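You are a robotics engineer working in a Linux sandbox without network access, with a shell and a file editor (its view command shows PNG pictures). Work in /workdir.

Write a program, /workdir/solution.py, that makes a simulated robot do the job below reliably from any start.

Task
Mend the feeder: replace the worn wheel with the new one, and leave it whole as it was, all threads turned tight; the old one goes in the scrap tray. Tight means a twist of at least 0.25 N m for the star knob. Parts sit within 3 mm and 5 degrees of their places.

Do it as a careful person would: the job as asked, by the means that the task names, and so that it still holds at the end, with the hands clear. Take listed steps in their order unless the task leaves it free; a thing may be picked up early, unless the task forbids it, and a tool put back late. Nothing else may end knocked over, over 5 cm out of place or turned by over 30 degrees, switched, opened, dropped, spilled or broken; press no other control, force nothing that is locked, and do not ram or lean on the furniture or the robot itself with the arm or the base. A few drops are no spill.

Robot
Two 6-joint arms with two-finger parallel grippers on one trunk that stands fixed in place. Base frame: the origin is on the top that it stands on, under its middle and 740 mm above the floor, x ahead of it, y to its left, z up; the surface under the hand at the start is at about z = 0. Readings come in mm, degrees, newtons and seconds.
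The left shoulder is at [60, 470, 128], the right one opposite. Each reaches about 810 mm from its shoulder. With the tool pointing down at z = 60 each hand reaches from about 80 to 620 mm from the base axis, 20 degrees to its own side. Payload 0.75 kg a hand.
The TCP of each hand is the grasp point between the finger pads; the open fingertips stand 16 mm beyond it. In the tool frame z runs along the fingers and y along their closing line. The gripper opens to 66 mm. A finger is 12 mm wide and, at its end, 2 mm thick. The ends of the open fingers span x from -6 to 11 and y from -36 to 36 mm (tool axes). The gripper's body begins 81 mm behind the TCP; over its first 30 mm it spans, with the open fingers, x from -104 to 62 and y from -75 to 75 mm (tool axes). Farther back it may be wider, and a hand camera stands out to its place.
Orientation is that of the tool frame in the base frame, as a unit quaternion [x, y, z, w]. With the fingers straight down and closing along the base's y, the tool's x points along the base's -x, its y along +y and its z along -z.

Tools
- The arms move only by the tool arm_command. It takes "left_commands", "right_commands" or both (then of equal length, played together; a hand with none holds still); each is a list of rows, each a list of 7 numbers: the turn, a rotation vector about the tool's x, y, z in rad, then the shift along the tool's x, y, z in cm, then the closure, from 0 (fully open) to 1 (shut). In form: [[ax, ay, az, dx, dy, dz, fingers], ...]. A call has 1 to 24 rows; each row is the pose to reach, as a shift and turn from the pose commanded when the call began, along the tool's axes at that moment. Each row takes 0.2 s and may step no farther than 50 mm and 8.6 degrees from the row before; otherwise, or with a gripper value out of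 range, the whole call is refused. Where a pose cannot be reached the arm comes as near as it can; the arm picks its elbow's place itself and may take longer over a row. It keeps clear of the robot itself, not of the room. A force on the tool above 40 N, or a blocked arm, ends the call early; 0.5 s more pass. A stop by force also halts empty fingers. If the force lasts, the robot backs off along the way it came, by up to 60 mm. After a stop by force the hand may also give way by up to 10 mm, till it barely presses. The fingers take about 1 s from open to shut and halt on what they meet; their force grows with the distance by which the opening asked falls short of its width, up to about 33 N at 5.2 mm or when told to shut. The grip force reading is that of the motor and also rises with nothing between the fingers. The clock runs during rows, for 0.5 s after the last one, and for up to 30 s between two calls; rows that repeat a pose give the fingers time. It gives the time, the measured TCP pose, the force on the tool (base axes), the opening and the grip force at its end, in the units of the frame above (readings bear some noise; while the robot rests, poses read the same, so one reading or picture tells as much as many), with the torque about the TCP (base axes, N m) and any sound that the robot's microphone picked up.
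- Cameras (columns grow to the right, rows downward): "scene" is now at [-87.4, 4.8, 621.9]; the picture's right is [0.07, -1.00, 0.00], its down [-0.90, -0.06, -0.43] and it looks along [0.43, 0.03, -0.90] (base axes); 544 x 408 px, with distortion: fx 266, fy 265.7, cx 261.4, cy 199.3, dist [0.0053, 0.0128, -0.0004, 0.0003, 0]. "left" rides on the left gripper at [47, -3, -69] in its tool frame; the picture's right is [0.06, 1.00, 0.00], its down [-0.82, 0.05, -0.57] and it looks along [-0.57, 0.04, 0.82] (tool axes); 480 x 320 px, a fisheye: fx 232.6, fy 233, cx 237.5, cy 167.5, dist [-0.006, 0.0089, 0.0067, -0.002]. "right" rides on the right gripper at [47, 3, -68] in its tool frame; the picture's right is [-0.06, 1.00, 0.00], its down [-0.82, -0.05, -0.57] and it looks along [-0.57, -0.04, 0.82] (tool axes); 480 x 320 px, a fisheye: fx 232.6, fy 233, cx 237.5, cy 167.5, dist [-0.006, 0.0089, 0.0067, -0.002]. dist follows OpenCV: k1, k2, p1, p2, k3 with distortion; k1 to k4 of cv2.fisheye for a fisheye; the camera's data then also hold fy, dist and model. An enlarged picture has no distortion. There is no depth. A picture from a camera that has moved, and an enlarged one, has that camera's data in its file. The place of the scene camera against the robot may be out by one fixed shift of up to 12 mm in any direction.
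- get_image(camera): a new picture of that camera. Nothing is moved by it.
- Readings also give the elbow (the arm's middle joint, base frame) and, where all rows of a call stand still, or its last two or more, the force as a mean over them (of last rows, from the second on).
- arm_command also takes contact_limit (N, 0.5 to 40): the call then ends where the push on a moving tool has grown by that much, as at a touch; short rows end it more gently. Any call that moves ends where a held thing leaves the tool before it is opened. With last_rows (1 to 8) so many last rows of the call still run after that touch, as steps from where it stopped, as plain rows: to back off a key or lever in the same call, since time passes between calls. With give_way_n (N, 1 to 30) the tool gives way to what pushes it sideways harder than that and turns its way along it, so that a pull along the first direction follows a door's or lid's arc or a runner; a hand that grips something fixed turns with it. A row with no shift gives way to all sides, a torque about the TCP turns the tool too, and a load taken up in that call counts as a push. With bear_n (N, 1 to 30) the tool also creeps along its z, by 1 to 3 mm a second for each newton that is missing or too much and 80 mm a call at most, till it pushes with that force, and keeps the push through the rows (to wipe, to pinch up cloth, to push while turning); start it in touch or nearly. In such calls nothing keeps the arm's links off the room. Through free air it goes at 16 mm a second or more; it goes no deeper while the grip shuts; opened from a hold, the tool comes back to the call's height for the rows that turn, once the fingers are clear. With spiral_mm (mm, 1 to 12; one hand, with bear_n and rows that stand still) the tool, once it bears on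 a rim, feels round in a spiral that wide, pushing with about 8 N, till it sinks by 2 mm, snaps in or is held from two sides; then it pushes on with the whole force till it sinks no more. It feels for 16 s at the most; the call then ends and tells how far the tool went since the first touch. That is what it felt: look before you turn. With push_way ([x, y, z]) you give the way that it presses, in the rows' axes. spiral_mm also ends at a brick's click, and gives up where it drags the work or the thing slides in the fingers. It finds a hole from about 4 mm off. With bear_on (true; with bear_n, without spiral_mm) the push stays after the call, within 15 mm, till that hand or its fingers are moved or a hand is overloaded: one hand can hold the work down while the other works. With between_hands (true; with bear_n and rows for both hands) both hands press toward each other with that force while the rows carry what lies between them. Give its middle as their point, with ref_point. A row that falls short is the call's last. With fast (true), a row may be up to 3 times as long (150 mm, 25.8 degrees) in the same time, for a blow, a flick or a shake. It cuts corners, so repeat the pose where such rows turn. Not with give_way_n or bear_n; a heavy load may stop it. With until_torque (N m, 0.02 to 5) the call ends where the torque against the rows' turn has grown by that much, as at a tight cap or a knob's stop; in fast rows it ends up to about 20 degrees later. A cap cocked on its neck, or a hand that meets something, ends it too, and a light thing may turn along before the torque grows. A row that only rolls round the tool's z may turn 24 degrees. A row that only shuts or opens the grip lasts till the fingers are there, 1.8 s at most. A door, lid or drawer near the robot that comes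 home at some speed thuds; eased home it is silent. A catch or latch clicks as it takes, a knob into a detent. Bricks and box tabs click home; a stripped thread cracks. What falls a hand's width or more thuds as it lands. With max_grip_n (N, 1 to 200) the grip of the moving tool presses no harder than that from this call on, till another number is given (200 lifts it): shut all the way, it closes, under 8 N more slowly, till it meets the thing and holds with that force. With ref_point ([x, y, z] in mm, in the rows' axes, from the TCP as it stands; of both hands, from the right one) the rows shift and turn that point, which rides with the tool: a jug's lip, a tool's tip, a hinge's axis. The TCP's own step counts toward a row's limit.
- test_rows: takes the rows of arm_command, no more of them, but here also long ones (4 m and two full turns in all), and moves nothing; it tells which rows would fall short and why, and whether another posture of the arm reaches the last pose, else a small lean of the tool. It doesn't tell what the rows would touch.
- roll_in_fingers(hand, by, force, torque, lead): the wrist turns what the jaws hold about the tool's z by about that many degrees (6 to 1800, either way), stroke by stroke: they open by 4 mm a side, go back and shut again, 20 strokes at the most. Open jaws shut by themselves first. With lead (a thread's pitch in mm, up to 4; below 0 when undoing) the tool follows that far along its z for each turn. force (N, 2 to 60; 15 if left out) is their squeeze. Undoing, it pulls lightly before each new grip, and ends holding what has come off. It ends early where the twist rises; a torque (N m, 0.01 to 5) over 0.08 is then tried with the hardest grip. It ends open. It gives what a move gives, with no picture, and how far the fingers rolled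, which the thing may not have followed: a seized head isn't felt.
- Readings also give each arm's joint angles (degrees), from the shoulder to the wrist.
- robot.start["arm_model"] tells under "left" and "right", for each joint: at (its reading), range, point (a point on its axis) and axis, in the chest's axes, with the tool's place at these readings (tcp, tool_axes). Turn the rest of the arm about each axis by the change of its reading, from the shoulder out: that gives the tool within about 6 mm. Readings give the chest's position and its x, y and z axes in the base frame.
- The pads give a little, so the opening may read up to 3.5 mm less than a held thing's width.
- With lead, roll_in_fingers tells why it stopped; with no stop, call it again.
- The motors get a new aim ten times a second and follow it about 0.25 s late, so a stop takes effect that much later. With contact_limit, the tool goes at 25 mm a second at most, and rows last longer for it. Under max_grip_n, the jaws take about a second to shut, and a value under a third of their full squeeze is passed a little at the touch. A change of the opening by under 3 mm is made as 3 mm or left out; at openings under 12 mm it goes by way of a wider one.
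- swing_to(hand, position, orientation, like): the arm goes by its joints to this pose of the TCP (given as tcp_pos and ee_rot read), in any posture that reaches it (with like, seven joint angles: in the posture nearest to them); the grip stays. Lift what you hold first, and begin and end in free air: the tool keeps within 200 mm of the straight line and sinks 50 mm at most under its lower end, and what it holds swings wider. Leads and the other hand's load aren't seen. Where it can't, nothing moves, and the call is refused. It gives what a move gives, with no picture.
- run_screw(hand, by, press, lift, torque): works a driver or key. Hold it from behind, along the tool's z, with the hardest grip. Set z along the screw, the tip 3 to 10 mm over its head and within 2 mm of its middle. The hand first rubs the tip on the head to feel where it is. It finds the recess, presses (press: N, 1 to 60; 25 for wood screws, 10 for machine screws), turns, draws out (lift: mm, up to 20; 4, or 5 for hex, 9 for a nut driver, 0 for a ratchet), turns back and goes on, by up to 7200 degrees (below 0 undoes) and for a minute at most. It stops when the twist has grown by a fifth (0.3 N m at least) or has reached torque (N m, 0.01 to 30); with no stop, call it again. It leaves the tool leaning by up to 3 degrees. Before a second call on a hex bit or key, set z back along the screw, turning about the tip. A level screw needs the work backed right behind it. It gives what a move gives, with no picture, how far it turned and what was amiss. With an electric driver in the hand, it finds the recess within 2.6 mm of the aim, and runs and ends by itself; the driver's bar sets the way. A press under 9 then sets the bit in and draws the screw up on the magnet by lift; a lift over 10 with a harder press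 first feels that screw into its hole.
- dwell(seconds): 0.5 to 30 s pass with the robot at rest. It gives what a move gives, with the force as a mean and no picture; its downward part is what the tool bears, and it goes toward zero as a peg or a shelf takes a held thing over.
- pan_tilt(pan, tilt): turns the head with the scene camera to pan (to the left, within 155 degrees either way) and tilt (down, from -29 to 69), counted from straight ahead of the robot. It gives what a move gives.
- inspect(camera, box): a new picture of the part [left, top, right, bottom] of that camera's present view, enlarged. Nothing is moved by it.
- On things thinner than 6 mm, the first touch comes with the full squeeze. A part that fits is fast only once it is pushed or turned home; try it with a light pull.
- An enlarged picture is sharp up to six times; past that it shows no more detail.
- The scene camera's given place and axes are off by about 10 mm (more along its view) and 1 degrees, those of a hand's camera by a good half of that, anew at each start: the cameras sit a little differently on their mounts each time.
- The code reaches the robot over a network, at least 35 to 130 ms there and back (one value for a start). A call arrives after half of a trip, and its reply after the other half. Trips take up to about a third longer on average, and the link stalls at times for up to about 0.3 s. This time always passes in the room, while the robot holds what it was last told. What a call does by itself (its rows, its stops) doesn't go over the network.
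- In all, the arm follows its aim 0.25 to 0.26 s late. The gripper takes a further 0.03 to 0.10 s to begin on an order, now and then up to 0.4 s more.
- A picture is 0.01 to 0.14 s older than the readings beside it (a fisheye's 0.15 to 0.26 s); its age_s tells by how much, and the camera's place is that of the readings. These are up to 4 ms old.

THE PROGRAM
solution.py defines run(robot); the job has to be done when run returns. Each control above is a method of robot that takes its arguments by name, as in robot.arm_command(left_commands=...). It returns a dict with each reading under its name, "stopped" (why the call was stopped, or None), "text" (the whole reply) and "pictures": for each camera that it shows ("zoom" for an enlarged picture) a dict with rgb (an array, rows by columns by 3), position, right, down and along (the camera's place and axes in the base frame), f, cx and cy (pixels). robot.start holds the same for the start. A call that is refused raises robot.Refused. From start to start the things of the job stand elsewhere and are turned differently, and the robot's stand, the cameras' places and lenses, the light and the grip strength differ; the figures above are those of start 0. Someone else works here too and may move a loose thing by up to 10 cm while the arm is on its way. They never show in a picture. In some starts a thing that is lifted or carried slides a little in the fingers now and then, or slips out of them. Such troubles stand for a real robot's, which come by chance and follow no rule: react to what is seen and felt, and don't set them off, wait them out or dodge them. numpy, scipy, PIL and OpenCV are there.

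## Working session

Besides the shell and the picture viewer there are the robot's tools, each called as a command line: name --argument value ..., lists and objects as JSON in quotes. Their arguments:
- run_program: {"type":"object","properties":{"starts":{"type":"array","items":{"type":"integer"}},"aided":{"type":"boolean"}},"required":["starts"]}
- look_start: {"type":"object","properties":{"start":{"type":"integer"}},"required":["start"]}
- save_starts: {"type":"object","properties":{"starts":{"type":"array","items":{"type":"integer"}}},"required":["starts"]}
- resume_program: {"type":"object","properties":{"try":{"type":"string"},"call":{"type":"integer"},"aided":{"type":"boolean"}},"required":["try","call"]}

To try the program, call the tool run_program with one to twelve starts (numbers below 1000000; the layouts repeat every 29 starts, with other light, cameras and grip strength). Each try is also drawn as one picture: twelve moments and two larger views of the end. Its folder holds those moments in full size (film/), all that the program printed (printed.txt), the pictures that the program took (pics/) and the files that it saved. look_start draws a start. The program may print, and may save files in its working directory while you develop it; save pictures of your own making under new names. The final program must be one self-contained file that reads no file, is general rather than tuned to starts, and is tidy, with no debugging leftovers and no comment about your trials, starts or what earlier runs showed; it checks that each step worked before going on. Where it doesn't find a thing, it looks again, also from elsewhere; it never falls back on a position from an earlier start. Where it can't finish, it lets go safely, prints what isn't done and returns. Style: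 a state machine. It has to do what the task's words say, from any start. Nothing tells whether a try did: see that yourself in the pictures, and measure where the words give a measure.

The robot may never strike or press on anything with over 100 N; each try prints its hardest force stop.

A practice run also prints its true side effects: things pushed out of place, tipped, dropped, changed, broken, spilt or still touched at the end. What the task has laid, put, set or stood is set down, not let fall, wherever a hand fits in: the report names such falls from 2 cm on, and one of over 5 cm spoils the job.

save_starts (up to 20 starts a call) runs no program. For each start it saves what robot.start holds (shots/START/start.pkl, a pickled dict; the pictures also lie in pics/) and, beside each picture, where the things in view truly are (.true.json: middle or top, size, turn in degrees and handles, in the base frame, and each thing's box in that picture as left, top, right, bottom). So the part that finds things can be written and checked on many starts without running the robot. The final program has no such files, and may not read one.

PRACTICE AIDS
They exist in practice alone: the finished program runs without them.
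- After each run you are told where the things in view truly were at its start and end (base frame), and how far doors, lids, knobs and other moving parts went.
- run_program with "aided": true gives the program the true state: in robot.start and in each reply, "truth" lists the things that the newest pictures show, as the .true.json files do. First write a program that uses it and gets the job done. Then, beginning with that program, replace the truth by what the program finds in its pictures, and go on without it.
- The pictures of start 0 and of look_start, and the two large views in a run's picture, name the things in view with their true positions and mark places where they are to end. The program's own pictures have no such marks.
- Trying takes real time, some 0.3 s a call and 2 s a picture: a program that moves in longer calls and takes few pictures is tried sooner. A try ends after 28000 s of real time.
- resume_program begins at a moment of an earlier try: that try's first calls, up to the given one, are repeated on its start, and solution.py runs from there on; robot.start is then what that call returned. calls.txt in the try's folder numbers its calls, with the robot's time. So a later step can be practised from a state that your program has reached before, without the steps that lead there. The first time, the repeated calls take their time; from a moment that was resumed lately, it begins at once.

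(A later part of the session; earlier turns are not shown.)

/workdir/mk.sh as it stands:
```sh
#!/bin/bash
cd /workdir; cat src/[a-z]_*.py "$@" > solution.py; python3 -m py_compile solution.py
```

```bash
cd /workdir; sed -n 291,560p src/g_job.py; cat dev/hooks.py dev/x_drop.py
```

```text
            raise Trouble("the fingers met something beside the star knob")
        self.see_feeder(arm)
        return height

    def knob_height(self, arm, expected):
        seen = self.see_seated(arm, KNOB, expected)
        if seen is None or apart(seen, KNOB.seat) > 4:
            self.bench.loosen(KNOB)
            raise Trouble("the star knob is not on its stud")
        return seen[2, 3] - KNOB.seat[2, 3]

    def grip_knob(self, arm, yaw, height):
        """Turn the open fingers to a yaw, centre them on the knob and shut them. Returns the knob's height."""
        arm.grip(KNOB.opening)
        turn = arm.chain.roll_of(arm.tool) - arm.chain.roll_of(self.over_knob(yaw, height))
        if abs(turn) > 3:
            arm.roll(turn)
        height = self.knob_height(arm, height)
        if norm(arm.miss(self.over_knob(yaw, height)) / FAIR) > 1.3:
            arm.settle(self.over_knob(yaw, height), FAIR, tries=4)
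        if not arm.shut(KNOB.width(KNOB.grasps[0])):
            raise Trouble("the fingers missed the star knob")
        return height

    def pull_tight(self, arm, running):
        """Turn the gripped knob on by small steps till its twist, beyond the running one, is reached. Returns it."""
        twists = [0.0, 0.0, 0.0]
        while len(twists) < 35 and np.median(twists[-3:]) < TIGHTENING:
            arm.play([arm.aim @ flat(yaw=1.5)] * 3)
            twists.append(arm.torque[2] - running)
        return np.median(twists[-3:])


# ---------------------------------------------------------------- the job

class State(Enum):
    CLEAR_VIEW = "clear the view"
    SURVEY = "survey the bench"
    SEARCH = "search with the hand cameras"
    UNDO_KNOB = "take the star knob off"
    LIFT_PLATE = "take the bridge plate off"
    SCRAP_WHEEL = "put the worn wheel in the scrap tray"
    FIT_WHEEL = "fit the new wheel"
    FIT_PLATE = "put the bridge plate back"
    START_KNOB = "put the star knob back"
    TIGHTEN_KNOB = "tighten the star knob"
    RECOVER = "free the hands"
    RESCUE = "pick up a fallen part"
    DONE = "done"


# Where the left hand searches from (x, y, yaw), and how often a state may be entered.
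LOOKOUTS = [(170, 300, 180), (300, 300, 90), (280, 110, 45), (170, 90, 135), (280, 90, 0), (280, 200, -20)]
MOST_TRIES = {**dict.fromkeys(State, 6), State.SURVEY: 80, State.RECOVER: 40, State.RESCUE: 14}


class Job:
    """The state machine. Each state is a method of its name that returns the next state."""

    def __init__(self, robot):
        self.robot, self.scene = robot, Lens(robot, "scene")
        self.hands = Hands(robot)
        self.arms, self.bench = self.hands.arms, self.hands.bench
        self.outlook, self.orderly, self.tight = None, None, False

    def run(self):
        state, tries = State.CLEAR_VIEW, Counter()
        while state is not State.DONE and tries[state] < MOST_TRIES[state]:
            tries[state] += 1
            try:
                state = getattr(self, state.name.lower())()
            except (Trouble, self.robot.Refused) as trouble:
                print(f"Could not {state.value}: {trouble}.")
                state = State.RECOVER
        if state is State.DONE:
            print("The feeder is mended.")
        else:
            self.give_up()

    def steps_left(self):
        """What remains to be done, in order, by where the parts are."""
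        seated = self.bench.seated
        mended = NEW_WHEEL in seated
        due = {State.SEARCH: self.bench.missing(),
               State.RESCUE: self.bench.astray(),
               State.UNDO_KNOB: KNOB in seated and not mended,
               State.LIFT_PLATE: PLATE in seated and not mended,
               State.SCRAP_WHEEL: not self.bench.scrapped(),
               State.FIT_WHEEL: not mended,
               State.FIT_PLATE: not (mended and PLATE in seated),
               State.START_KNOB: not (mended and KNOB in seated),
               State.TIGHTEN_KNOB: not self.tight}
        return [step for step in due if due[step]]

    def next_step(self):
        return (self.steps_left() + [State.DONE])[0]

    # -- finding the things

    def clear_view(self):
        self.robot.pan_tilt(pan=0, tilt=62)
        for arm in self.arms:
            arm.move(flat(-40, 0, max(0.0, 290 - arm.tool[2, 3])) @ arm.tool, 25.0)
            self.hands.park(arm)
        return State.SURVEY

    def survey(self):
        for arm in self.arms:
            self.hands.park(arm)
        view = View(self.scene, self.outlook, earlier=self.orderly)
        for thing in THINGS:
            if thing not in self.bench.seated:
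                self.bench.find(view, thing)
        self.bench.map_clutter(view)
        self.outlook = view.camera
        if self.next_step() not in (State.SEARCH, State.RESCUE):
            self.orderly = view.log
        return self.next_step()

    def search(self):
        """Pass the hands over the bench, looking from both sides."""
        for arm in self.arms:
            self.hands.ready(arm)
            side = np.sign(arm.chain.shoulder[1])
            for x, y, yaw in LOOKOUTS:
                self.hands.travel(arm, downward(x, side * y, 190, side * yaw))
                if self.hands.look_round(arm, self.bench.missing()):
                    return self.next_step()
        raise Trouble("cannot find the " + " and the ".join(thing.name for thing in self.bench.missing()))

    # -- taking the feeder apart

    def undo_knob(self):
        hands = self.hands
        arm = min(self.arms, key=hands.knob_sector)
        yaw = hands.knob_sector(arm)[1]
        height, near_end = hands.reach_knob(arm, yaw), 0
        for _ in range(MOST_STROKES):
            height = hands.grip_knob(arm, yaw, height)
            arm.roll(STROKE)
            near_end += height > THREAD_LENGTH - 5 * RISE
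            if near_end > 5:
                if arm.slide(raised(arm.tool, KNOB.entry - height + 10), push=min(near_end - 1, 12), mm=2.5) < 5:
                    hands.take_over(arm, KNOB, inv(KNOB.grasps[0]))
                    hands.set_down(arm, self.bench.spot_for(arm))
                    return State.SURVEY
                arm.relax()
        raise Trouble("it does not come off its thread")

    def lift_plate(self):
        arm = self.hands.fetch(PLATE, [0, 0])
        self.hands.set_down(arm, self.bench.spot_for(arm))
        return State.SURVEY

    def scrap_wheel(self):
        hands, bench = self.hands, self.bench
        inside = np.array([flat(x, y, TRAY.floor, yaw) for x in (-20, 0, 20) for y in (-10, 0, 10)
                           for yaw in range(0, 360, 15)])
        arm = hands.fetch(WORN_WHEEL, [hands.efforts(arm, WORN_WHEEL, bench.poses[TRAY] @ inside) for arm in self.arms])
        cost = bench.room().effort(arm, WORN_WHEEL, bench.poses[TRAY] @ inside @ inv(arm.held))
        place = inside[np.argmin(cost + apart(inside, SAME) / 100)]
        hands.travel(arm, raised(bench.poses[TRAY] @ place, 80))
        hands.see_loose(arm, TRAY, (8, 3))
        hands.set_down(arm, bench.poses[TRAY] @ place)
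        return State.SURVEY

    # -- putting it together

    def fit_wheel(self):
        self.hands.fit(NEW_WHEEL)
        return State.SURVEY

    def fit_plate(self):
        self.hands.fit(PLATE)
        return State.SURVEY

    def start_knob(self):
        hands = self.hands
        arm = hands.fetch(KNOB, [hands.knob_sector(arm)[0] for arm in self.arms])
        turned_to = yaw_of(hands.over_knob(hands.knob_sector(arm)[1] + STROKE, 0) @ arm.held)
        start = flat(*(hands.feeder @ raised(KNOB.seat, THREAD_LENGTH))[:3, 3], turned_to)
        hands.put_on(arm, start, KNOB.entry - THREAD_LENGTH, 2.5)
        self.bench.seat(KNOB)
        arm.load, arm.held = None, SAME
        arm.roll(-STROKE, 8, until_torque=0.3)
        hands.let_go(arm, KNOB.opening)
        arm.move(raised(arm.tool, 30))
        return State.TIGHTEN_KNOB

    def tighten_knob(self):
        hands = self.hands
        arm = min(self.arms, key=hands.knob_sector)
        yaw = hands.knob_sector(arm)[1] + STROKE
        height, running = hands.reach_knob(arm, yaw), []
        for _ in range(MOST_STROKES):
            height = hands.grip_knob(arm, yaw, height)
            if not arm.roll(-STROKE, 8, until_torque=0.3):
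                running.append(arm.torque[2])
            elif height < 2.0:
                twist = hands.pull_tight(arm, np.median(running[-7:] or [0.2]))
                arm.grip(KNOB.opening)
                arm.move(raised(arm.tool, 30))
                hands.travel(arm, hands.over_knob(yaw - STROKE / 2, 40))
                hands.check_seat(arm, KNOB)
                if twist < (TIGHT + TIGHTENING) / 2:
                    raise Trouble(f"its twist is only {twist:.2f} N m")
                print(f"The star knob is tight, with {twist:.2f} N m.")
                self.tight = True
                return State.SURVEY
        raise Trouble("it does not run down its thread")

    # -- after trouble

    def recover(self):
        """Set down what is still held, and draw the fingers off what they were at."""
        for arm in self.arms:
            if arm.parked:
                continue
            arm.setbacks.append(arm.tool)
            if arm.load and arm.holding:
                self.hands.set_down(arm, self.bench.spot_for(arm))
            else:
                self.hands.let_go(arm, min(arm.opening + 12, FULL_OPENING))
                arm.move(raised(arm.tool, 30))
        return State.SURVEY

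    def rescue(self):
        """Take up a part that lies astray, and set it on the table as nearly upright as the hand can lean."""
        hands, bench = self.hands, self.bench
        part = bench.astray()[0]
        onward = part.slant(downward(0, 0, 0, 0) @ inv(part.odd_grasps)) / SLANT_A_COST
        tools, room = bench.poses[part] @ part.odd_grasps, bench.room(part)
        arm = min(self.arms, key=lambda arm: (room.effort(arm, part, tools) + onward).min())
        grasp = hands.approach(arm, part, part.odd_grasps, onward)
        if apart(bench.poses[part], hands.feeder @ part.seat) < 15 and hands.see_home(arm, part, part.thread):
            bench.seat(part)
        if part not in bench.astray():
            return self.next_step()
        hands.pick(arm, part, grasp)
        hands.set_down(arm, bench.spot_for(arm))
        return State.SURVEY

    def give_up(self):
        """Lower any load till it rests, let go, move away and tell what is left."""
        for arm in self.arms:
            try:
                if arm.load and arm.holding:
                    arm.slide(raised(arm.tool @ arm.held, -arm.tool[2, 3]), push=5)
                if not arm.parked:
                    self.hands.let_go(arm, min(arm.opening + 12, FULL_OPENING))
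                    self.hands.park(arm)
            except (Trouble, self.robot.Refused) as trouble:
                print(f"Could not free the {arm.side} hand: {trouble}.")
        print("Not done: " + "; ".join(step.value for step in self.steps_left()) + ".")


def run(robot):
    Job(robot).run()


# ======== development hooks
import pickle, time, traceback
np.set_printoptions(precision=2, suppress=True, linewidth=240)
FITS, LOG = [], []
import builtins
_TR = []
def print(*a, **k):
    line = ' '.join(str(x) for x in a); _TR.append(line)
    if globals().get('LOUD') or not line.startswith((' ', '==', 'right sag', 'left sag', 'DROP')): builtins.print(line[:120])
CALLS = [0]
def deg6(v): return np.r_[v[:3], np.degrees(v[3:])]
def p4(T): return None if T is None else np.r_[T[:3, 3], yaw_of(T)]
_si = Shot.__init__
def _init(self, p): _si(self, p); self.raw = p['rgb']
Shot.__init__ = _init
def keep(tag, f, **more):
    s = f.shot
    FITS.append(dict(tag=tag, model=getattr(f.model, 'name', 'fingers'), half=getattr(f.model, 'half', 0), T=f.T, cov=f.cov, share=f.share, count=f.count, good=f.good, blockers=f.blockers,
                     jpg=cv2.imencode('.png', s.raw)[1], f=s.f, centre=s.centre, **more))
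_sight = Bench.sight
def sight(self, lens, camera, thing, T, doubt, blockers=(), loose=True):
    t = time.process_time(); f = _sight(self, lens, camera, thing, T, doubt, blockers, loose)
    keep(lens.name, f, expected=inv(camera) @ np.array(T), loose=loose, doubt=doubt, camera=camera)
    print(f'    [{CALLS[0]}] #{len(FITS)-1} {lens.name} sees {thing.name} {f.share:.2f}/{f.count}{"" if f.good else " BAD"} off', deg6(gap(T[0], camera @ f.T)), 'sd', deg6(np.sqrt(np.diag(turned(f.cov, inv(camera))))), f'exp {np.sqrt(doubt[0,0]):.1f} {time.process_time()-t:.1f}s')
    return f
Bench.sight = sight
_bf = best_fit
def best_fit(model, *a):
    f = _bf(model, *a)
    if isinstance(model, Fingers): keep('fingers', f); print(f'    #{len(FITS)-1} fingers {f.share:.2f}/{f.count}', inv(f.T)[:3, 3])
    return f
def traced(cls, name, show):
    old = getattr(cls, name)
    def new(self, *a, **k):
        r = old(self, *a, **k); print(f'   [{CALLS[0]}] {name}', *show(self, r, *a, **k)); return r
    setattr(cls, name, new)
traced(Arm, 'slide', lambda s, r, goal, push, **k: (s.side, f'left {r:.1f} push {push}', s.miss(goal), 'F', s.force, 'drag', np.array(s.drags[1][-3:]), np.array(s.drags[-1][-3:])))
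traced(Arm, 'settle', lambda s, r, goal, tol, tries=8: (s.side, s.miss(goal), 'F', s.force))
traced(Arm, 'wiggle', lambda s, r, d: (d, p4(s.tool), 'F', s.force))
traced(Arm, 'roll', lambda s, r, d, *a, **k: (f'{d:.0f}', r, 'gap', s.opening, 'F', s.force, 'T', s.torque))
traced(Arm, 'regain_aim', lambda s, r: (s.side, np.degrees(s.lag), np.degrees(s.sag)))
traced(Hands, 'travel', lambda s, r, arm, goal: (arm.side, p4(goal @ inv(arm.held)), 'miss', arm.miss(goal), f'lean {180-tilt_of(arm.tool):.0f} q', np.degrees(arm.q[3:]).round(), f'J7 {arm.chain.roll_of(arm.tool):.0f} stretch {norm(arm.chain.wrist(arm.read)):.0f} gap {arm.opening}'))
traced(Hands, 'see_load', lambda s, r, arm, needed=1: (deg6(gap(SAME, downward(0, 0, 0, 0) @ arm.held @ flat(yaw=-yaw_of(downward(0, 0, 0, 0) @ arm.held)))), f'{yaw_of(downward(0,0,0,0) @ arm.held):.1f}', 'gap', arm.opening))
traced(Hands, 'knob_height', lambda s, r, *a: (f'{r:.2f}',))
traced(Hands, 'pull_tight', lambda s, r, arm, running: (f'{r:.2f} running {running:.2f}',))
traced(Bench, 'spot_for', lambda s, r, arm, taker=None: (arm.load.name, p4(r), taker and taker.side, f'tilt {tilt_of(r):.0f} lean {180-tilt_of(r@inv(arm.held)):.0f}'))
traced(Bench, 'find', lambda s, r, view, thing: (thing.name, r, p4(s.poses.get(thing)), f'tilt {tilt_of(s.poses.get(thing, SAME)):.0f}'))
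for _n in [s.name.lower() for s in State if s is not State.DONE]:
    def _wrap(name, old):
        def new(self):
            print(f'== [{CALLS[0]}] {name}  t={time.time()-T0:.0f}s'); STATES.append((CALLS[0], name, snapshot(self))); return old(self)
        return new
    setattr(Job, _n, _wrap(_n, getattr(Job, _n)))
STATES = []
NAMED = {t.name: t for t in THINGS}
def snapshot(job):
    import copy
    arms = [{k: copy.deepcopy(v) for k, v in a.__dict__.items() if k not in ('robot', 'chain', 'lens', 'load')} | {'load': a.load and a.load.name} for a in job.arms]
    b = job.bench
    return dict(arms=arms, poses={t.name: T.copy() for t, T in b.poses.items()}, seated=[t.name for t in b.seated], bare=np.packbits(b.bare), clutter=b.clutter.astype(np.float16), job={k: v for k, v in job.__dict__.items() if isinstance(v, (bool, int, float))})
class Counted:
    def __init__(s, robot): s._r = robot
    def __getattr__(s, k):
        v = getattr(s._r, k)
        if k in ('start', 'Refused'): return v
        def call(**kw):
            CALLS[0] += 1; r = v(**kw)
            if r.get('stopped'): print(f'   [{CALLS[0]}] STOPPED', r['stopped'])
            snd = [l for l in r.get('text', '').split('\n') if 'sound' in l or 'hear' in l]
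            if snd: print(f'   [{CALLS[0]}] SOUND', snd)
            return r
        return call
_pl = Arm.play
def _play(self, aims, **o):
    try: return _pl(self, aims, **o)
    finally: LOG.append((CALLS[0], self.side, self.q.copy(), self.lag, np.r_[self.force, self.torque], self.sag.copy(), self.band.copy(), self.tool @ self.held, self.opening, self.aim_known))
Arm.play = _play
def run(robot):
    global T0; T0 = time.time()
    job = Job(Counted(robot))
    try: job.run()
    except Exception: traceback.print_exc(); print(traceback.format_exc())
    finally:
        for a in job.arms: print(a.side, 'sag', np.degrees(a.sag), 'band', np.degrees(a.band))
        print('calls', CALLS[0], f'real {time.time()-T0:.0f}s cpu {time.process_time():.0f}s')
        open('trace.txt', 'w').write('\n'.join(_TR)); pickle.dump(FITS, open('fits.pkl', 'wb')); pickle.dump(LOG, open('log.pkl', 'wb')); pickle.dump(STATES, open('states.pkl', 'wb'))

# ======== drop experiment (practice only)
DROP = {'at': None}
_follow = Arm.follow
def follow(self, poses):
    if DROP['at'] is None or not self.load or len(poses) < 4: return _follow(self, poses)
    k = int(np.clip(DROP['at'] * len(poses), 1, len(poses) - 1)); DROP['at'] = None
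    old = self.play
    def play(aims, **o):
        aims = aims[:min(k + 3, len(aims))]; first = max(0, len(aims) - 20)
        if first: old(aims[:first])
        aims = aims[first:]; steps = inv(self.aim) @ aims
        c = np.full(len(steps), 1.0); c[max(0, len(aims) - 3):] = 1 - min(66, self.width + 5) / 66
        rows = np.c_[rotvec(steps[:, :3, :3]), steps[:, :3, 3] / 10, c]
        reply = self.robot.arm_command(**{self.side + "_commands": rows.tolist()}); self.note(reply); self.closure = c[-1]
        self.aim = self.aim @ steps[-1]
        if reply['stopped']: self.aim, self.aim_known = self.chain.forward(self.q + self.sag)[0], False
    self.play = play
    try: _follow(self, poses)
    finally: del self.play
    print(f'DROP [{CALLS[0]}]', self.load.name, 'from', (poses[k] @ self.held)[:3, 3].round())
    raise Trouble('dropped')
Arm.follow = follow
SHOTS = []
def report(job, parts):
    r = job.robot.get_image(camera='scene'); tr = {t['name']: t for t in r['truth'] if 'centre' in t}; bench = job.bench
    for p in parts:
        t, T = tr.get(p.name), bench.things().get(p)
        mid = None if T is None else carry(T, [(p.bounds.min(0) + p.bounds.max(0)) / 2])[0].round()
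        print(f' TRUE [{CALLS[0]}]', p.name, t and (t['centre'], t.get('tilt')), 'SEEN', mid, None if T is None else round(tilt_of(T)), 'next', job.next_step().name)
    SHOTS.append(dict(call=CALLS[0], whole=r['pictures']['scene'], truth=tr, snap=snapshot(job), camera=job.outlook, orderly=None if job.orderly is None else job.orderly.astype(np.float16)))
def run(robot):
    global T0; T0 = time.time()
    job = Job(Counted(robot)); hands, bench = job.hands, job.bench
    rng = np.random.default_rng(int(abs(robot.start['left_tcp_pos'][0] * 1000)) + SEED)
    try:
        for s in ('clear_view', 'survey', 'undo_knob', 'survey', 'lift_plate', 'survey'): getattr(job, s)()
        for k in range(DROPS):
            part = ORDER[k % len(ORDER)]
            try:
                arm = hands.fetch(part, [0, 0])
                goal = bench.poses[TRAY] @ flat(z=84) if part is WORN_WHEEL and not bench.in_tray(arm.tool) else hands.feeder @ raised(part.seat, part.entry + 16)
                if part is not PLATE: goal = flat(*goal[:3, 3], yaw_of(arm.tool @ arm.held))
                elif abs(wrap(yaw_of(goal) - yaw_of(arm.tool @ arm.held))) > 90: goal = goal @ flat(yaw=180)
                DROP['at'] = rng.uniform(0.35, 0.95); hands.travel(arm, goal)
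            except Trouble as t:
                if 'dropped' not in str(t): print('trouble', t)
            DROP['at'] = None
            state, n = State.RECOVER, 0
            while state in (State.RECOVER, State.SURVEY, State.SEARCH, State.RESCUE) and n < 7:
                was = state; n += state in (State.SEARCH, State.RESCUE); n += 3 * (state is State.SEARCH)
                try: state = getattr(job, state.name.lower())()
                except (Trouble, robot.Refused) as t: print(f'Could not {state.value}: {t}'); state = State.RECOVER
                if was is State.SURVEY: report(job, {part, *bench.astray(), *bench.missing()} - {FEEDER, TRAY})
            if n >= 7: print('GAVE UP on', part.name); break
            for a in job.arms: a.setbacks.clear()
    except Exception: print(' ' + traceback.format_exc()); print(traceback.format_exc()[-150:])
    finally:
        pickle.dump(SHOTS, open('shots.pkl', 'wb')); open('trace.txt', 'w').write('\n'.join(_TR)); pickle.dump(FITS, open('fits.pkl', 'wb')); pickle.dump(LOG, open('log.pkl', 'wb')); pickle.dump(STATES, open('states.pkl', 'wb'))
SEED, DROPS, ORDER = 0, 10, (KNOB, NEW_WHEEL, PLATE, WORN_WHEEL)
```

```bash
cd /workdir; ./mk.sh; awk 'length > 120 {print FILENAME": "FNR": "length}' src/*.py; python3 -m pyflakes solution.py 2>&1 | head; cat dev/stat.py dev/slips.py dev/tr.sh dev/ed.py; ./mk.sh dev/hooks.py; ls runs | tail -5
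```

```text
src/g_job.py: 106: 122
python3.13: No module named pyflakes
exec(open('/workdir/dev/lib.py').read())
import re,collections
def trace(d):
    return open(d+'/trace.txt').read() if os.path.exists(d+'/trace.txt') else open(d+'/printed.txt').read()
S=collections.defaultdict(list)
for run in sys.argv[1:]:
  for d in sorted(glob.glob(f'/workdir/runs/{int(run):03d}_start*'),key=lambda d:int(d.split('start')[-1])):
    n=d.split('start')[-1]; t=trace(d); ev=[]
    for l in t.split('\n'):
        m=re.search(r'#(\d+) (\w+) sees ([a-z ]+) ([\d.]+)/(\d+)( BAD)?',l)
        if m:
            if not m.group(6): S[('scene' if m.group(2)=='scene' else 'hand',m.group(3))].append((float(m.group(4)),int(m.group(5)),f'{run}:{n}#{m.group(1)}'))
            elif int(m.group(1))>2: ev.append(f'#{m.group(1)} {m.group(2)} {m.group(3)} {m.group(4)}/{m.group(5)}')
        if re.search('Could not|SOUND|wiggle|Not done|Traceback|search  t',l) or ('STOPPED' in l and 'torque' not in l): ev.append(l.strip()[:110])
    print(f'{run}:{n}',re.findall(r'calls \d+',t),'; '.join(ev)[:900])
for k in sorted(S):
    v=sorted(S[k]); print(k,len(v),'median',v[len(v)//2][0],'low',v[:3],'mincount',min(x[1] for x in v))
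exec(open('/workdir/dev/lib.py').read())
import re
for run in sys.argv[1:]:
  for d in sorted(glob.glob(f'/workdir/runs/{int(run):03d}_start*')):
    t=open(d+'/trace.txt').read(); L={l[0]:l for l in pickle.load(open(d+'/log.pkl','rb'))}
    for m in re.finditer(r'\[(\d+)\] STOPPED (.*left the tool)',t):
        c=int(m.group(1)); ks=[k for k in L if k<=c]; g=max(k for k in ks if k<c and L[k][8]>L[ks[-2]][8]+5)
        what=re.search(r'Could not ([a-z ]+)',t[m.end():]).group(1)
        print(d[-11:],what,m.group(2)[11:18],'gripped at',L[ks[ks.index(g)+1]][7][:3,3],'before',L[ks[-2]][7][:3,3],'at stop',L[ks[-1]][7][:3,3],'calls since grip',c-g)
#!/bin/bash
# usage: tr.sh run start [pattern]
grep -E "${3:-DROP|TRUE|Could|trouble|GAVE|STOPPED|SOUND|spot_for|Traceback}" /workdir/runs/$(printf %03d $1)_start$2/trace.txt | sed -n '/DROP/,$p' | cut -c1-${W:-150}
def sub(f, a, b, n=1):
    f='/workdir/'+f; s=open(f).read(); assert s.count(a)>=1, (f,a); assert n!=1 or s.count(a)==1, (f,a,s.count(a)); open(f,'w').write(s.replace(a,b))
def between(f, a, z, b):
    f='/workdir/'+f; s=open(f).read(); assert s.count(a)==1,(f,a,s.count(a)); i=s.index(a); j=s.index(z,i+1) if z else len(s); open(f,'w').write(s[:i]+b+s[j:])
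021_start6
021_start9
022_start0
022_start1
022_start2
```

run_program --starts '[36,37,38,39,40,41,42,43,44,45,46,47]'

```text
start 36: the program ran to its end; ended at 833 s after 708 calls; force stops 0; side effects: none; picture: runs/023_start36/film.png
truly, at the start (base frame, mm): strap feeder middle [263.0, -103.0, 42.0], turned -107.0 degrees; new wheel middle [123.0, -124.0, 12.0], turned 118.0 degrees; bridge plate middle [264.0, -101.0, 73.0], turned -107.0 degrees; star knob middle [244.0, -168.0, 77.0], turned -107.0 degrees; worn wheel middle [271.0, -76.0, 46.0], turned -107.0 degrees; scrap tray top [136.0, 130.0, 4.0], turned -92.0 degrees; leaflet middle [478.0, -50.0, 133.0], turned -94.0 degrees; scrap tray middle [136.0, 130.0, 20.0], turned -92.0 degrees
truly, at the end (base frame, mm): strap feeder middle [263.0, -103.0, 42.0], turned -107.0 degrees; new wheel middle [272.0, -77.0, 46.0], turned 163.0 degrees; bridge plate middle [265.0, -102.0, 73.0], turned -107.0 degrees; star knob middle [244.0, -168.0, 77.0], turned -7.0 degrees; worn wheel middle [147.0, 130.0, 16.0], turned 43.0 degrees; scrap tray top [136.0, 130.0, 4.0], turned -92.0 degrees; tape roll middle [550.0, 455.0, 24.0], turned 0.0 degrees; supplies carton middle [540.0, -575.0, 65.0], turned -86.0 degrees; scrap tray middle [136.0, 130.0, 20.0], turned -92.0 degrees
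The star knob is tight, with 0.53 N m.
The feeder is mended.
calls 708 real 1181s cpu 36s

start 37: the program ran to its end; ended at 794 s after 716 calls; force stops 0; side effects: none; picture: runs/023_start37/film.png
truly, at the start (base frame, mm): strap feeder middle [329.0, -7.0, 42.0], turned -114.0 degrees; new wheel middle [314.0, -200.0, 12.0], turned 25.0 degrees; bridge plate middle [330.0, -5.0, 73.0], turned -114.0 degrees; star knob middle [302.0, -70.0, 77.0], turned -114.0 degrees; worn wheel middle [341.0, 18.0, 46.0], turned -114.0 degrees; scrap tray top [351.0, 217.0, 4.0], turned -97.0 degrees; scrap tray middle [351.0, 217.0, 20.0], turned -97.0 degrees; leaflet middle [557.0, 66.0, 133.0], turned -87.0 degrees
truly, at the end (base frame, mm): strap feeder middle [329.0, -7.0, 42.0], turned -114.0 degrees; new wheel middle [341.0, 18.0, 46.0], turned -24.0 degrees; bridge plate middle [331.0, -5.0, 73.0], turned -113.0 degrees; star knob middle [302.0, -70.0, 77.0], turned -4.0 degrees; worn wheel middle [351.0, 216.0, 16.0], turned 143.0 degrees; scrap tray top [351.0, 217.0, 4.0], turned -97.0 degrees; scrap tray middle [351.0, 217.0, 20.0], turned -97.0 degrees; supplies carton middle [590.0, -525.0, 65.0], turned -86.0 degrees; tape roll middle [600.0, 505.0, 24.0], turned 0.0 degrees
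The star knob is tight, with 0.47 N m.
The feeder is mended.
calls 716 real 1152s cpu 39s

start 38: the program ran to its end; ended at 840 s after 718 calls; force stops 0; side effects: none; picture: runs/023_start38/film.png
truly, at the start (base frame, mm): strap feeder middle [193.0, 51.0, 42.0], turned -122.0 degrees; new wheel middle [225.0, -154.0, 12.0], turned -57.0 degrees; bridge plate middle [194.0, 53.0, 73.0], turned -122.0 degrees; star knob middle [158.0, -7.0, 77.0], turned -122.0 degrees; worn wheel middle [208.0, 75.0, 46.0], turned -122.0 degrees; scrap tray top [273.0, 308.0, 4.0], turned -89.0 degrees; scrap tray middle [273.0, 308.0, 20.0], turned -89.0 degrees; leaflet middle [491.0, -34.0, 133.0], turned -93.0 degrees
truly, at the end (base frame, mm): strap feeder middle [193.0, 51.0, 42.0], turned -122.0 degrees; new wheel middle [208.0, 75.0, 46.0], turned 58.0 degrees; bridge plate middle [194.0, 53.0, 73.0], turned -121.0 degrees; star knob middle [158.0, -7.0, 77.0], turned -84.0 degrees; worn wheel middle [274.0, 308.0, 16.0], turned 136.0 degrees; scrap tray top [273.0, 308.0, 4.0], turned -89.0 degrees; scrap tray middle [273.0, 308.0, 20.0], turned -89.0 degrees; supplies carton middle [590.0, -475.0, 65.0], turned -86.0 degrees; tape roll middle [600.0, 555.0, 24.0], turned 0.0 degrees
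The star knob is tight, with 0.47 N m.
The feeder is mended.
calls 718 real 1190s cpu 37s

start 39: the program ran to its end; ended at 826 s after 739 calls; force stops 0; side effects: none; picture: runs/023_start39/film.png
truly, at the start (base frame, mm): strap feeder middle [183.0, -31.0, 42.0], turned -40.0 degrees; new wheel middle [283.0, -201.0, 12.0], turned 3.0 degrees; bridge plate middle [181.0, -29.0, 73.0], turned -40.0 degrees; star knob middle [235.0, -75.0, 77.0], turned -40.0 degrees; worn wheel middle [162.0, -12.0, 46.0], turned -40.0 degrees; scrap tray top [260.0, 235.0, 4.0], turned -86.0 degrees; scrap tray middle [260.0, 235.0, 20.0], turned -86.0 degrees; leaflet middle [505.0, -128.0, 133.0], turned -101.0 degrees
truly, at the end (base frame, mm): strap feeder middle [183.0, -31.0, 42.0], turned -40.0 degrees; new wheel middle [162.0, -12.0, 46.0], turned 50.0 degrees; bridge plate middle [181.0, -29.0, 73.0], turned -40.0 degrees; star knob middle [235.0, -75.0, 77.0], turned 58.0 degrees; worn wheel middle [261.0, 235.0, 16.0], turned 4.0 degrees; scrap tray top [260.0, 235.0, 4.0], turned -86.0 degrees; scrap tray middle [260.0, 235.0, 20.0], turned -86.0 degrees; supplies carton middle [590.0, -525.0, 65.0], turned -86.0 degrees; tape roll middle [600.0, 505.0, 24.0], turned 0.0 degrees
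Could not put the bridge plate back: the bridge plate is not where it was.
The star knob is tight, with 0.47 N m.
The feeder is mended.
calls 739 real 1184s cpu 42s

start 40: the program ran to its end; ended at 824 s after 766 calls; force stops 0; side effects: none; picture: runs/023_start40/film.png
truly, at the start (base frame, mm): strap feeder middle [329.0, 21.0, 42.0], turned -62.0 degrees; new wheel middle [150.0, 40.0, 12.0], turned -136.0 degrees; bridge plate middle [328.0, 23.0, 73.0], turned -62.0 degrees; star knob middle [361.0, -39.0, 77.0], turned -62.0 degrees; worn wheel middle [315.0, 46.0, 46.0], turned -62.0 degrees; scrap tray top [242.0, 309.0, 4.0], turned -94.0 degrees; scrap tray middle [242.0, 309.0, 20.0], turned -94.0 degrees; leaflet middle [563.0, -75.0, 133.0], turned -90.0 degrees
truly, at the end (base frame, mm): strap feeder middle [328.0, 21.0, 42.0], turned -62.0 degrees; new wheel middle [315.0, 46.0, 46.0], turned -152.0 degrees; bridge plate middle [327.0, 23.0, 73.0], turned -61.0 degrees; star knob middle [360.0, -39.0, 77.0], turned -41.0 degrees; worn wheel middle [242.0, 308.0, 16.0], turned -79.0 degrees; scrap tray top [242.0, 309.0, 4.0], turned -94.0 degrees; scrap tray middle [242.0, 309.0, 20.0], turned -94.0 degrees; supplies carton middle [590.0, -475.0, 65.0], turned -86.0 degrees; tape roll middle [600.0, 555.0, 24.0], turned 0.0 degrees
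The star knob is tight, with 0.52 N m.
The feeder is mended.
calls 766 real 1178s cpu 39s

start 41: the program ran to its end; ended at 881 s after 767 calls; force stops 0; side effects: none; picture: runs/023_start41/film.png
truly, at the start (base frame, mm): strap feeder middle [141.0, -49.0, 42.0], turned -91.0 degrees; new wheel middle [279.0, -1.0, 12.0], turned -61.0 degrees; bridge plate middle [141.0, -47.0, 73.0], turned -91.0 degrees; star knob middle [139.0, -117.0, 77.0], turned -91.0 degrees; worn wheel middle [141.0, -21.0, 46.0], turned -91.0 degrees; scrap tray top [222.0, 254.0, 4.0], turned -69.0 degrees; leaflet middle [449.0, -53.0, 133.0], turned -95.0 degrees; scrap tray middle [222.0, 254.0, 20.0], turned -69.0 degrees; supplies carton middle [540.0, -475.0, 65.0], turned -86.0 degrees
truly, at the end (base frame, mm): strap feeder middle [141.0, -49.0, 42.0], turned -91.0 degrees; new wheel middle [141.0, -21.0, 46.0], turned -2.0 degrees; bridge plate middle [141.0, -47.0, 73.0], turned -92.0 degrees; star knob middle [139.0, -117.0, 77.0], turned 80.0 degrees; worn wheel middle [220.0, 254.0, 16.0], turned 36.0 degrees; scrap tray top [222.0, 254.0, 4.0], turned -69.0 degrees; scrap tray middle [222.0, 254.0, 20.0], turned -69.0 degrees; supplies carton middle [540.0, -475.0, 65.0], turned -86.0 degrees; tape roll middle [550.0, 555.0, 24.0], turned 0.0 degrees
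The star knob is tight, with 0.53 N m.
The feeder is mended.
calls 767 real 1281s cpu 39s

start 42: the program ran to its end; ended at 961 s after 791 calls; force stops 0; side effects: none; picture: runs/023_start42/film.png
truly, at the start (base frame, mm): strap feeder middle [307.0, -45.0, 42.0], turned -41.0 degrees; new wheel middle [229.0, -342.0, 12.0], turned 88.0 degrees; bridge plate middle [305.0, -44.0, 73.0], turned -41.0 degrees; star knob middle [358.0, -90.0, 77.0], turned -41.0 degrees; worn wheel middle [286.0, -27.0, 46.0], turned -41.0 degrees; scrap tray top [237.0, 241.0, 4.0], turned -101.0 degrees; leaflet middle [548.0, 10.0, 133.0], turned -91.0 degrees; scrap tray middle [237.0, 241.0, 20.0], turned -101.0 degrees
truly, at the end (base frame, mm): strap feeder middle [307.0, -45.0, 42.0], turned -41.0 degrees; new wheel middle [286.0, -26.0, 46.0], turned -131.0 degrees; bridge plate middle [305.0, -44.0, 73.0], turned -41.0 degrees; star knob middle [358.0, -90.0, 77.0], turned -4.0 degrees; worn wheel middle [236.0, 241.0, 16.0], turned -72.0 degrees; scrap tray top [237.0, 241.0, 4.0], turned -101.0 degrees; scrap tray middle [237.0, 241.0, 20.0], turned -101.0 degrees; supplies carton middle [590.0, -525.0, 65.0], turned -86.0 degrees; tape roll middle [600.0, 505.0, 24.0], turned 0.0 degrees
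Could not put the worn wheel in the scrap tray: stopped in row 2 (left hand): the held thing left the tool; the commande
The star knob is tight, with 0.53 N m.
The feeder is mended.
calls 791 real 1320s cpu 47s

start 43: the program ran to its end; ended at 773 s after 709 calls; force stops 0; side effects: none; picture: runs/023_start43/film.png
truly, at the start (base frame, mm): strap feeder middle [203.0, -33.0, 42.0], turned -169.0 degrees; new wheel middle [268.0, -175.0, 12.0], turned -52.0 degrees; bridge plate middle [205.0, -33.0, 73.0], turned -169.0 degrees; star knob middle [136.0, -46.0, 77.0], turned -169.0 degrees; worn wheel middle [230.0, -28.0, 46.0], turned -169.0 degrees; scrap tray top [223.0, 247.0, 4.0], turned -67.0 degrees; leaflet middle [510.0, 96.0, 133.0], turned -94.0 degrees; scrap tray middle [223.0, 247.0, 20.0], turned -67.0 degrees
truly, at the end (base frame, mm): strap feeder middle [203.0, -33.0, 42.0], turned -169.0 degrees; new wheel middle [230.0, -28.0, 46.0], turned -79.0 degrees; bridge plate middle [205.0, -33.0, 73.0], turned -169.0 degrees; star knob middle [136.0, -46.0, 77.0], turned -62.0 degrees; worn wheel middle [223.0, 247.0, 16.0], turned 174.0 degrees; scrap tray top [223.0, 247.0, 4.0], turned -67.0 degrees; scrap tray middle [223.0, 247.0, 20.0], turned -67.0 degrees; supplies carton middle [590.0, -525.0, 65.0], turned -86.0 degrees; tape roll middle [600.0, 505.0, 24.0], turned 0.0 degrees
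The star knob is tight, with 0.49 N m.
The feeder is mended.
calls 709 real 1092s cpu 38s

start 44: the program ran to its end; ended at 853 s after 727 calls; force stops 0; side effects: none; picture: runs/023_start44/film.png
truly, at the start (base frame, mm): strap feeder middle [151.0, 1.0, 42.0], turned -98.0 degrees; new wheel middle [87.0, -287.0, 12.0], turned 175.0 degrees; bridge plate middle [151.0, 3.0, 73.0], turned -98.0 degrees; star knob middle [141.0, -67.0, 77.0], turned -98.0 degrees; worn wheel middle [155.0, 28.0, 46.0], turned -98.0 degrees; scrap tray top [267.0, 228.0, 4.0], turned -79.0 degrees; leaflet middle [416.0, -157.0, 133.0], turned -106.0 degrees; scrap tray middle [267.0, 228.0, 20.0], turned -79.0 degrees; supplies carton middle [490.0, -525.0, 65.0], turned -86.0 degrees
truly, at the end (base frame, mm): strap feeder middle [151.0, 1.0, 42.0], turned -98.0 degrees; new wheel middle [155.0, 28.0, 46.0], turned 172.0 degrees; bridge plate middle [151.0, 3.0, 73.0], turned -98.0 degrees; star knob middle [141.0, -67.0, 77.0], turned 9.0 degrees; worn wheel middle [267.0, 227.0, 16.0], turned 26.0 degrees; scrap tray top [267.0, 228.0, 4.0], turned -79.0 degrees; supplies carton middle [490.0, -525.0, 65.0], turned -86.0 degrees; scrap tray middle [267.0, 228.0, 20.0], turned -79.0 degrees; tape roll middle [500.0, 505.0, 24.0], turned 0.0 degrees; leaflet middle [416.0, -157.0, 133.0], turned -106.0 degrees
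Could not fit the new wheel: the new wheel is not where it was.
The star knob is tight, with 0.46 N m.
The feeder is mended.
calls 727 real 1233s cpu 39s

start 45: the program ran to its end; ended at 839 s after 733 calls; force stops 0; side effects: none; picture: runs/023_start45/film.png
truly, at the start (base frame, mm): strap feeder middle [309.0, -83.0, 42.0], turned -82.0 degrees; new wheel middle [171.0, -200.0, 12.0], turned -146.0 degrees; bridge plate middle [309.0, -81.0, 73.0], turned -82.0 degrees; star knob middle [319.0, -150.0, 77.0], turned -82.0 degrees; worn wheel middle [305.0, -55.0, 46.0], turned -82.0 degrees; scrap tray top [220.0, 197.0, 4.0], turned -71.0 degrees; leaflet middle [545.0, -111.0, 133.0], turned -94.0 degrees; scrap tray middle [220.0, 197.0, 20.0], turned -71.0 degrees
truly, at the end (base frame, mm): strap feeder middle [309.0, -83.0, 42.0], turned -82.0 degrees; new wheel middle [306.0, -55.0, 46.0], turned -82.0 degrees; bridge plate middle [309.0, -80.0, 73.0], turned -82.0 degrees; star knob middle [319.0, -150.0, 77.0], turned 20.0 degrees; worn wheel middle [219.0, 196.0, 16.0], turned -42.0 degrees; scrap tray top [221.0, 196.0, 4.0], turned -71.0 degrees; scrap tray middle [221.0, 196.0, 20.0], turned -71.0 degrees; supplies carton middle [590.0, -575.0, 65.0], turned -86.0 degrees; tape roll middle [600.0, 455.0, 24.0], turned 0.0 degrees
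The star knob is tight, with 0.48 N m.
The feeder is mended.
calls 733 real 1221s cpu 39s

start 46: the program ran to its end; ended at 829 s after 718 calls; force stops 0; side effects: none; picture: runs/023_start46/film.png
truly, at the start (base frame, mm): strap feeder middle [199.0, -47.0, 42.0], turned -53.0 degrees; new wheel middle [206.0, -353.0, 12.0], turned -17.0 degrees; bridge plate middle [198.0, -45.0, 73.0], turned -53.0 degrees; star knob middle [240.0, -101.0, 77.0], turned -53.0 degrees; worn wheel middle [182.0, -24.0, 46.0], turned -53.0 degrees; scrap tray top [151.0, 204.0, 4.0], turned -123.0 degrees; leaflet middle [476.0, -105.0, 133.0], turned -87.0 degrees; scrap tray middle [151.0, 204.0, 20.0], turned -123.0 degrees; supplies carton middle [490.0, -575.0, 65.0], turned -86.0 degrees
truly, at the end (base frame, mm): strap feeder middle [199.0, -47.0, 42.0], turned -53.0 degrees; new wheel middle [183.0, -24.0, 46.0], turned 37.0 degrees; bridge plate middle [198.0, -45.0, 73.0], turned -54.0 degrees; star knob middle [240.0, -101.0, 77.0], turned 131.0 degrees; worn wheel middle [151.0, 204.0, 16.0], turned -33.0 degrees; scrap tray top [151.0, 204.0, 4.0], turned -123.0 degrees; supplies carton middle [490.0, -575.0, 65.0], turned -86.0 degrees; tape roll middle [500.0, 455.0, 24.0], turned 0.0 degrees; scrap tray middle [151.0, 204.0, 20.0], turned -123.0 degrees
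The star knob is tight, with 0.46 N m.
The feeder is mended.
calls 718 real 1178s cpu 38s

start 47: the program ran to its end; ended at 749 s after 687 calls; force stops 0; side effects: none; picture: runs/023_start47/film.png
truly, at the start (base frame, mm): strap feeder middle [225.0, -100.0, 42.0], turned -81.0 degrees; new wheel middle [198.0, -342.0, 12.0], turned 13.0 degrees; bridge plate middle [224.0, -98.0, 73.0], turned -81.0 degrees; star knob middle [236.0, -167.0, 77.0], turned -81.0 degrees; worn wheel middle [220.0, -73.0, 46.0], turned -81.0 degrees; scrap tray top [219.0, 155.0, 4.0], turned -113.0 degrees; tape roll middle [600.0, 455.0, 24.0], turned 0.0 degrees; supplies carton middle [590.0, -575.0, 65.0], turned -86.0 degrees; leaflet middle [516.0, -74.0, 133.0], turned -94.0 degrees; scrap tray middle [219.0, 155.0, 20.0], turned -113.0 degrees
truly, at the end (base frame, mm): strap feeder middle [225.0, -100.0, 42.0], turned -81.0 degrees; new wheel middle [220.0, -73.0, 46.0], turned 99.0 degrees; bridge plate middle [224.0, -98.0, 73.0], turned -81.0 degrees; star knob middle [236.0, -167.0, 77.0], turned 96.0 degrees; worn wheel middle [218.0, 155.0, 16.0], turned -54.0 degrees; scrap tray top [219.0, 155.0, 4.0], turned -113.0 degrees; scrap tray middle [219.0, 155.0, 20.0], turned -113.0 degrees; supplies carton middle [590.0, -575.0, 65.0], turned -86.0 degrees; tape roll middle [600.0, 455.0, 24.0], turned 0.0 degrees
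The star knob is tight, with 0.48 N m.
The feeder is mended.
calls 687 real 1101s cpu 39s
```

```bash
cd /workdir; cp -r src old/src_023; python3 dev/stat.py 23; python3 dev/slips.py 23
```

```text
23:36 ['calls 708'] 
23:37 ['calls 716'] [459] wiggle 0.6 [338.14  -1.65  86.21 -22.76] F [ -6.9 -12.6  -0.3]
23:38 ['calls 718'] 
23:39 ['calls 739'] #87 right bridge plate 0.10/20; #88 right bridge plate 0.52/58; Could not put the bridge plate back: the bridge plate is not where it was.
23:40 ['calls 766'] [534] wiggle 0.6 [350.02 -50.44  94.93 -23.45] F [-1.3 -3.2  5. ]
23:41 ['calls 767'] [397] wiggle 0.6 [158.35 -22.5   57.49  58.15] F [-1.3  9.2  4.6]; [400] wiggle 1.0 [158.34 -22.6   57.3   58.76] F [-2.7 13.   7.1]; [402] wiggle 1.5 [158.35 -22.81  57.01  58.41] F [-2.4 10.6 10. ]; [501] wiggle 0.6 [ 162.07  -42.73   92.89 -179.96] F [ 0.2 -7.3  6.3]; [504] wiggle 1.0 [161.55 -42.62  91.73 179.02] F [ 1.2 -5.7 14.7]; [506] wiggle 1.5 [162.3  -42.66  89.46 178.77] F [ 0.  -5.4 13. ]
23:42 ['calls 791'] #3 scene star knob 0.13/16; #47 scene feeder 0.20/48; [328] STOPPED stopped in row 2 (left hand): the held thing left the tool; the commanded pose is now the measur; Could not put the worn wheel in the scrap tray: stopped in row 2 (left hand): the held thing left the tool; th; [449] wiggle 0.6 [298.54 -34.04  65.59 -41.32] F [-0.6 -1.6  0.3]; #111 scene feeder 0.16/38; #112 scene feeder 0.14/33
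23:43 ['calls 709'] 
23:44 ['calls 727'] #72 right new wheel 0.00/0; #73 right new wheel 0.01/2; Could not fit the new wheel: the new wheel is not where it was.; [513] wiggle 0.6 [151.31 -57.05 102.41 -47.67] F [ 0.8  0.5 10.4]; [515] wiggle 1.0 [149.79 -57.2   93.79 -47.93] F [1.2 6.7 5. ]
23:45 ['calls 733'] [398] wiggle 0.6 [319.47 -60.5   68.26 -81.42] F [-1.2 -2.2  1.2]
23:46 ['calls 718'] 
23:47 ['calls 687'] [385] wiggle 0.6 [228.23 -69.4   67.3  -80.84] F [0.9 2.  1.5]
('hand', 'bridge plate') 110 median 0.99 low [(0.81, 78, '23:47#91'), (0.81, 101, '23:42#53'), (0.83, 96, '23:36#89')] mincount 76
('hand', 'feeder') 232 median 0.94 low [(0.8, 180, '23:47#51'), (0.8, 218, '23:46#61'), (0.8, 219, '23:45#61')] mincount 112
('hand', 'new wheel') 76 median 0.99 low [(0.88, 129, '23:42#88'), (0.88, 129, '23:47#77'), (0.91, 130, '23:43#76')] mincount 77
('hand', 'scrap tray') 12 median 0.99 low [(0.98, 120, '23:41#64'), (0.98, 125, '23:37#65'), (0.98, 125, '23:44#62')] mincount 115
('hand', 'star knob') 877 median 0.85 low [(0.59, 79, '23:43#11'), (0.64, 85, '23:43#10'), (0.64, 91, '23:41#11')] mincount 79
('hand', 'worn wheel') 39 median 0.96 low [(0.75, 109, '23:42#78'), (0.82, 113, '23:45#64'), (0.85, 116, '23:43#64')] mincount 109
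('scene', 'bridge plate') 39 median 0.99 low [(0.98, 220, '23:40#83'), (0.99, 221, '23:40#57'), (0.99, 221, '23:40#69')] mincount 220
('scene', 'feeder') 91 median 0.93 low [(0.77, 177, '23:37#0'), (0.82, 199, '23:42#45'), (0.83, 202, '23:42#109')] mincount 177
('scene', 'new wheel') 50 median 1.0 low [(0.98, 157, '23:44#4'), (0.99, 158, '23:44#46'), (0.99, 158, '23:44#56')] mincount 157
('scene', 'scrap tray') 87 median 0.92 low [(0.72, 147, '23:41#3'), (0.73, 149, '23:41#47'), (0.73, 149, '23:41#56')] mincount 147
('scene', 'star knob') 75 median 0.97 low [(0.87, 120, '23:43#1'), (0.88, 120, '23:45#85'), (0.88, 132, '23:40#47')] mincount 120
('scene', 'worn wheel') 51 median 0.94 low [(0.89, 129, '23:43#144'), (0.89, 129, '23:43#97'), (0.89, 130, '23:43#69')] mincount 129
023_start42 put the worn wheel in the scrap tray row 2 ( gripped at [301.45 -38.09  55.45] before [300.97 -36.89  93.31] at stop [301.36 -38.17  99.67] calls since grip 16
```

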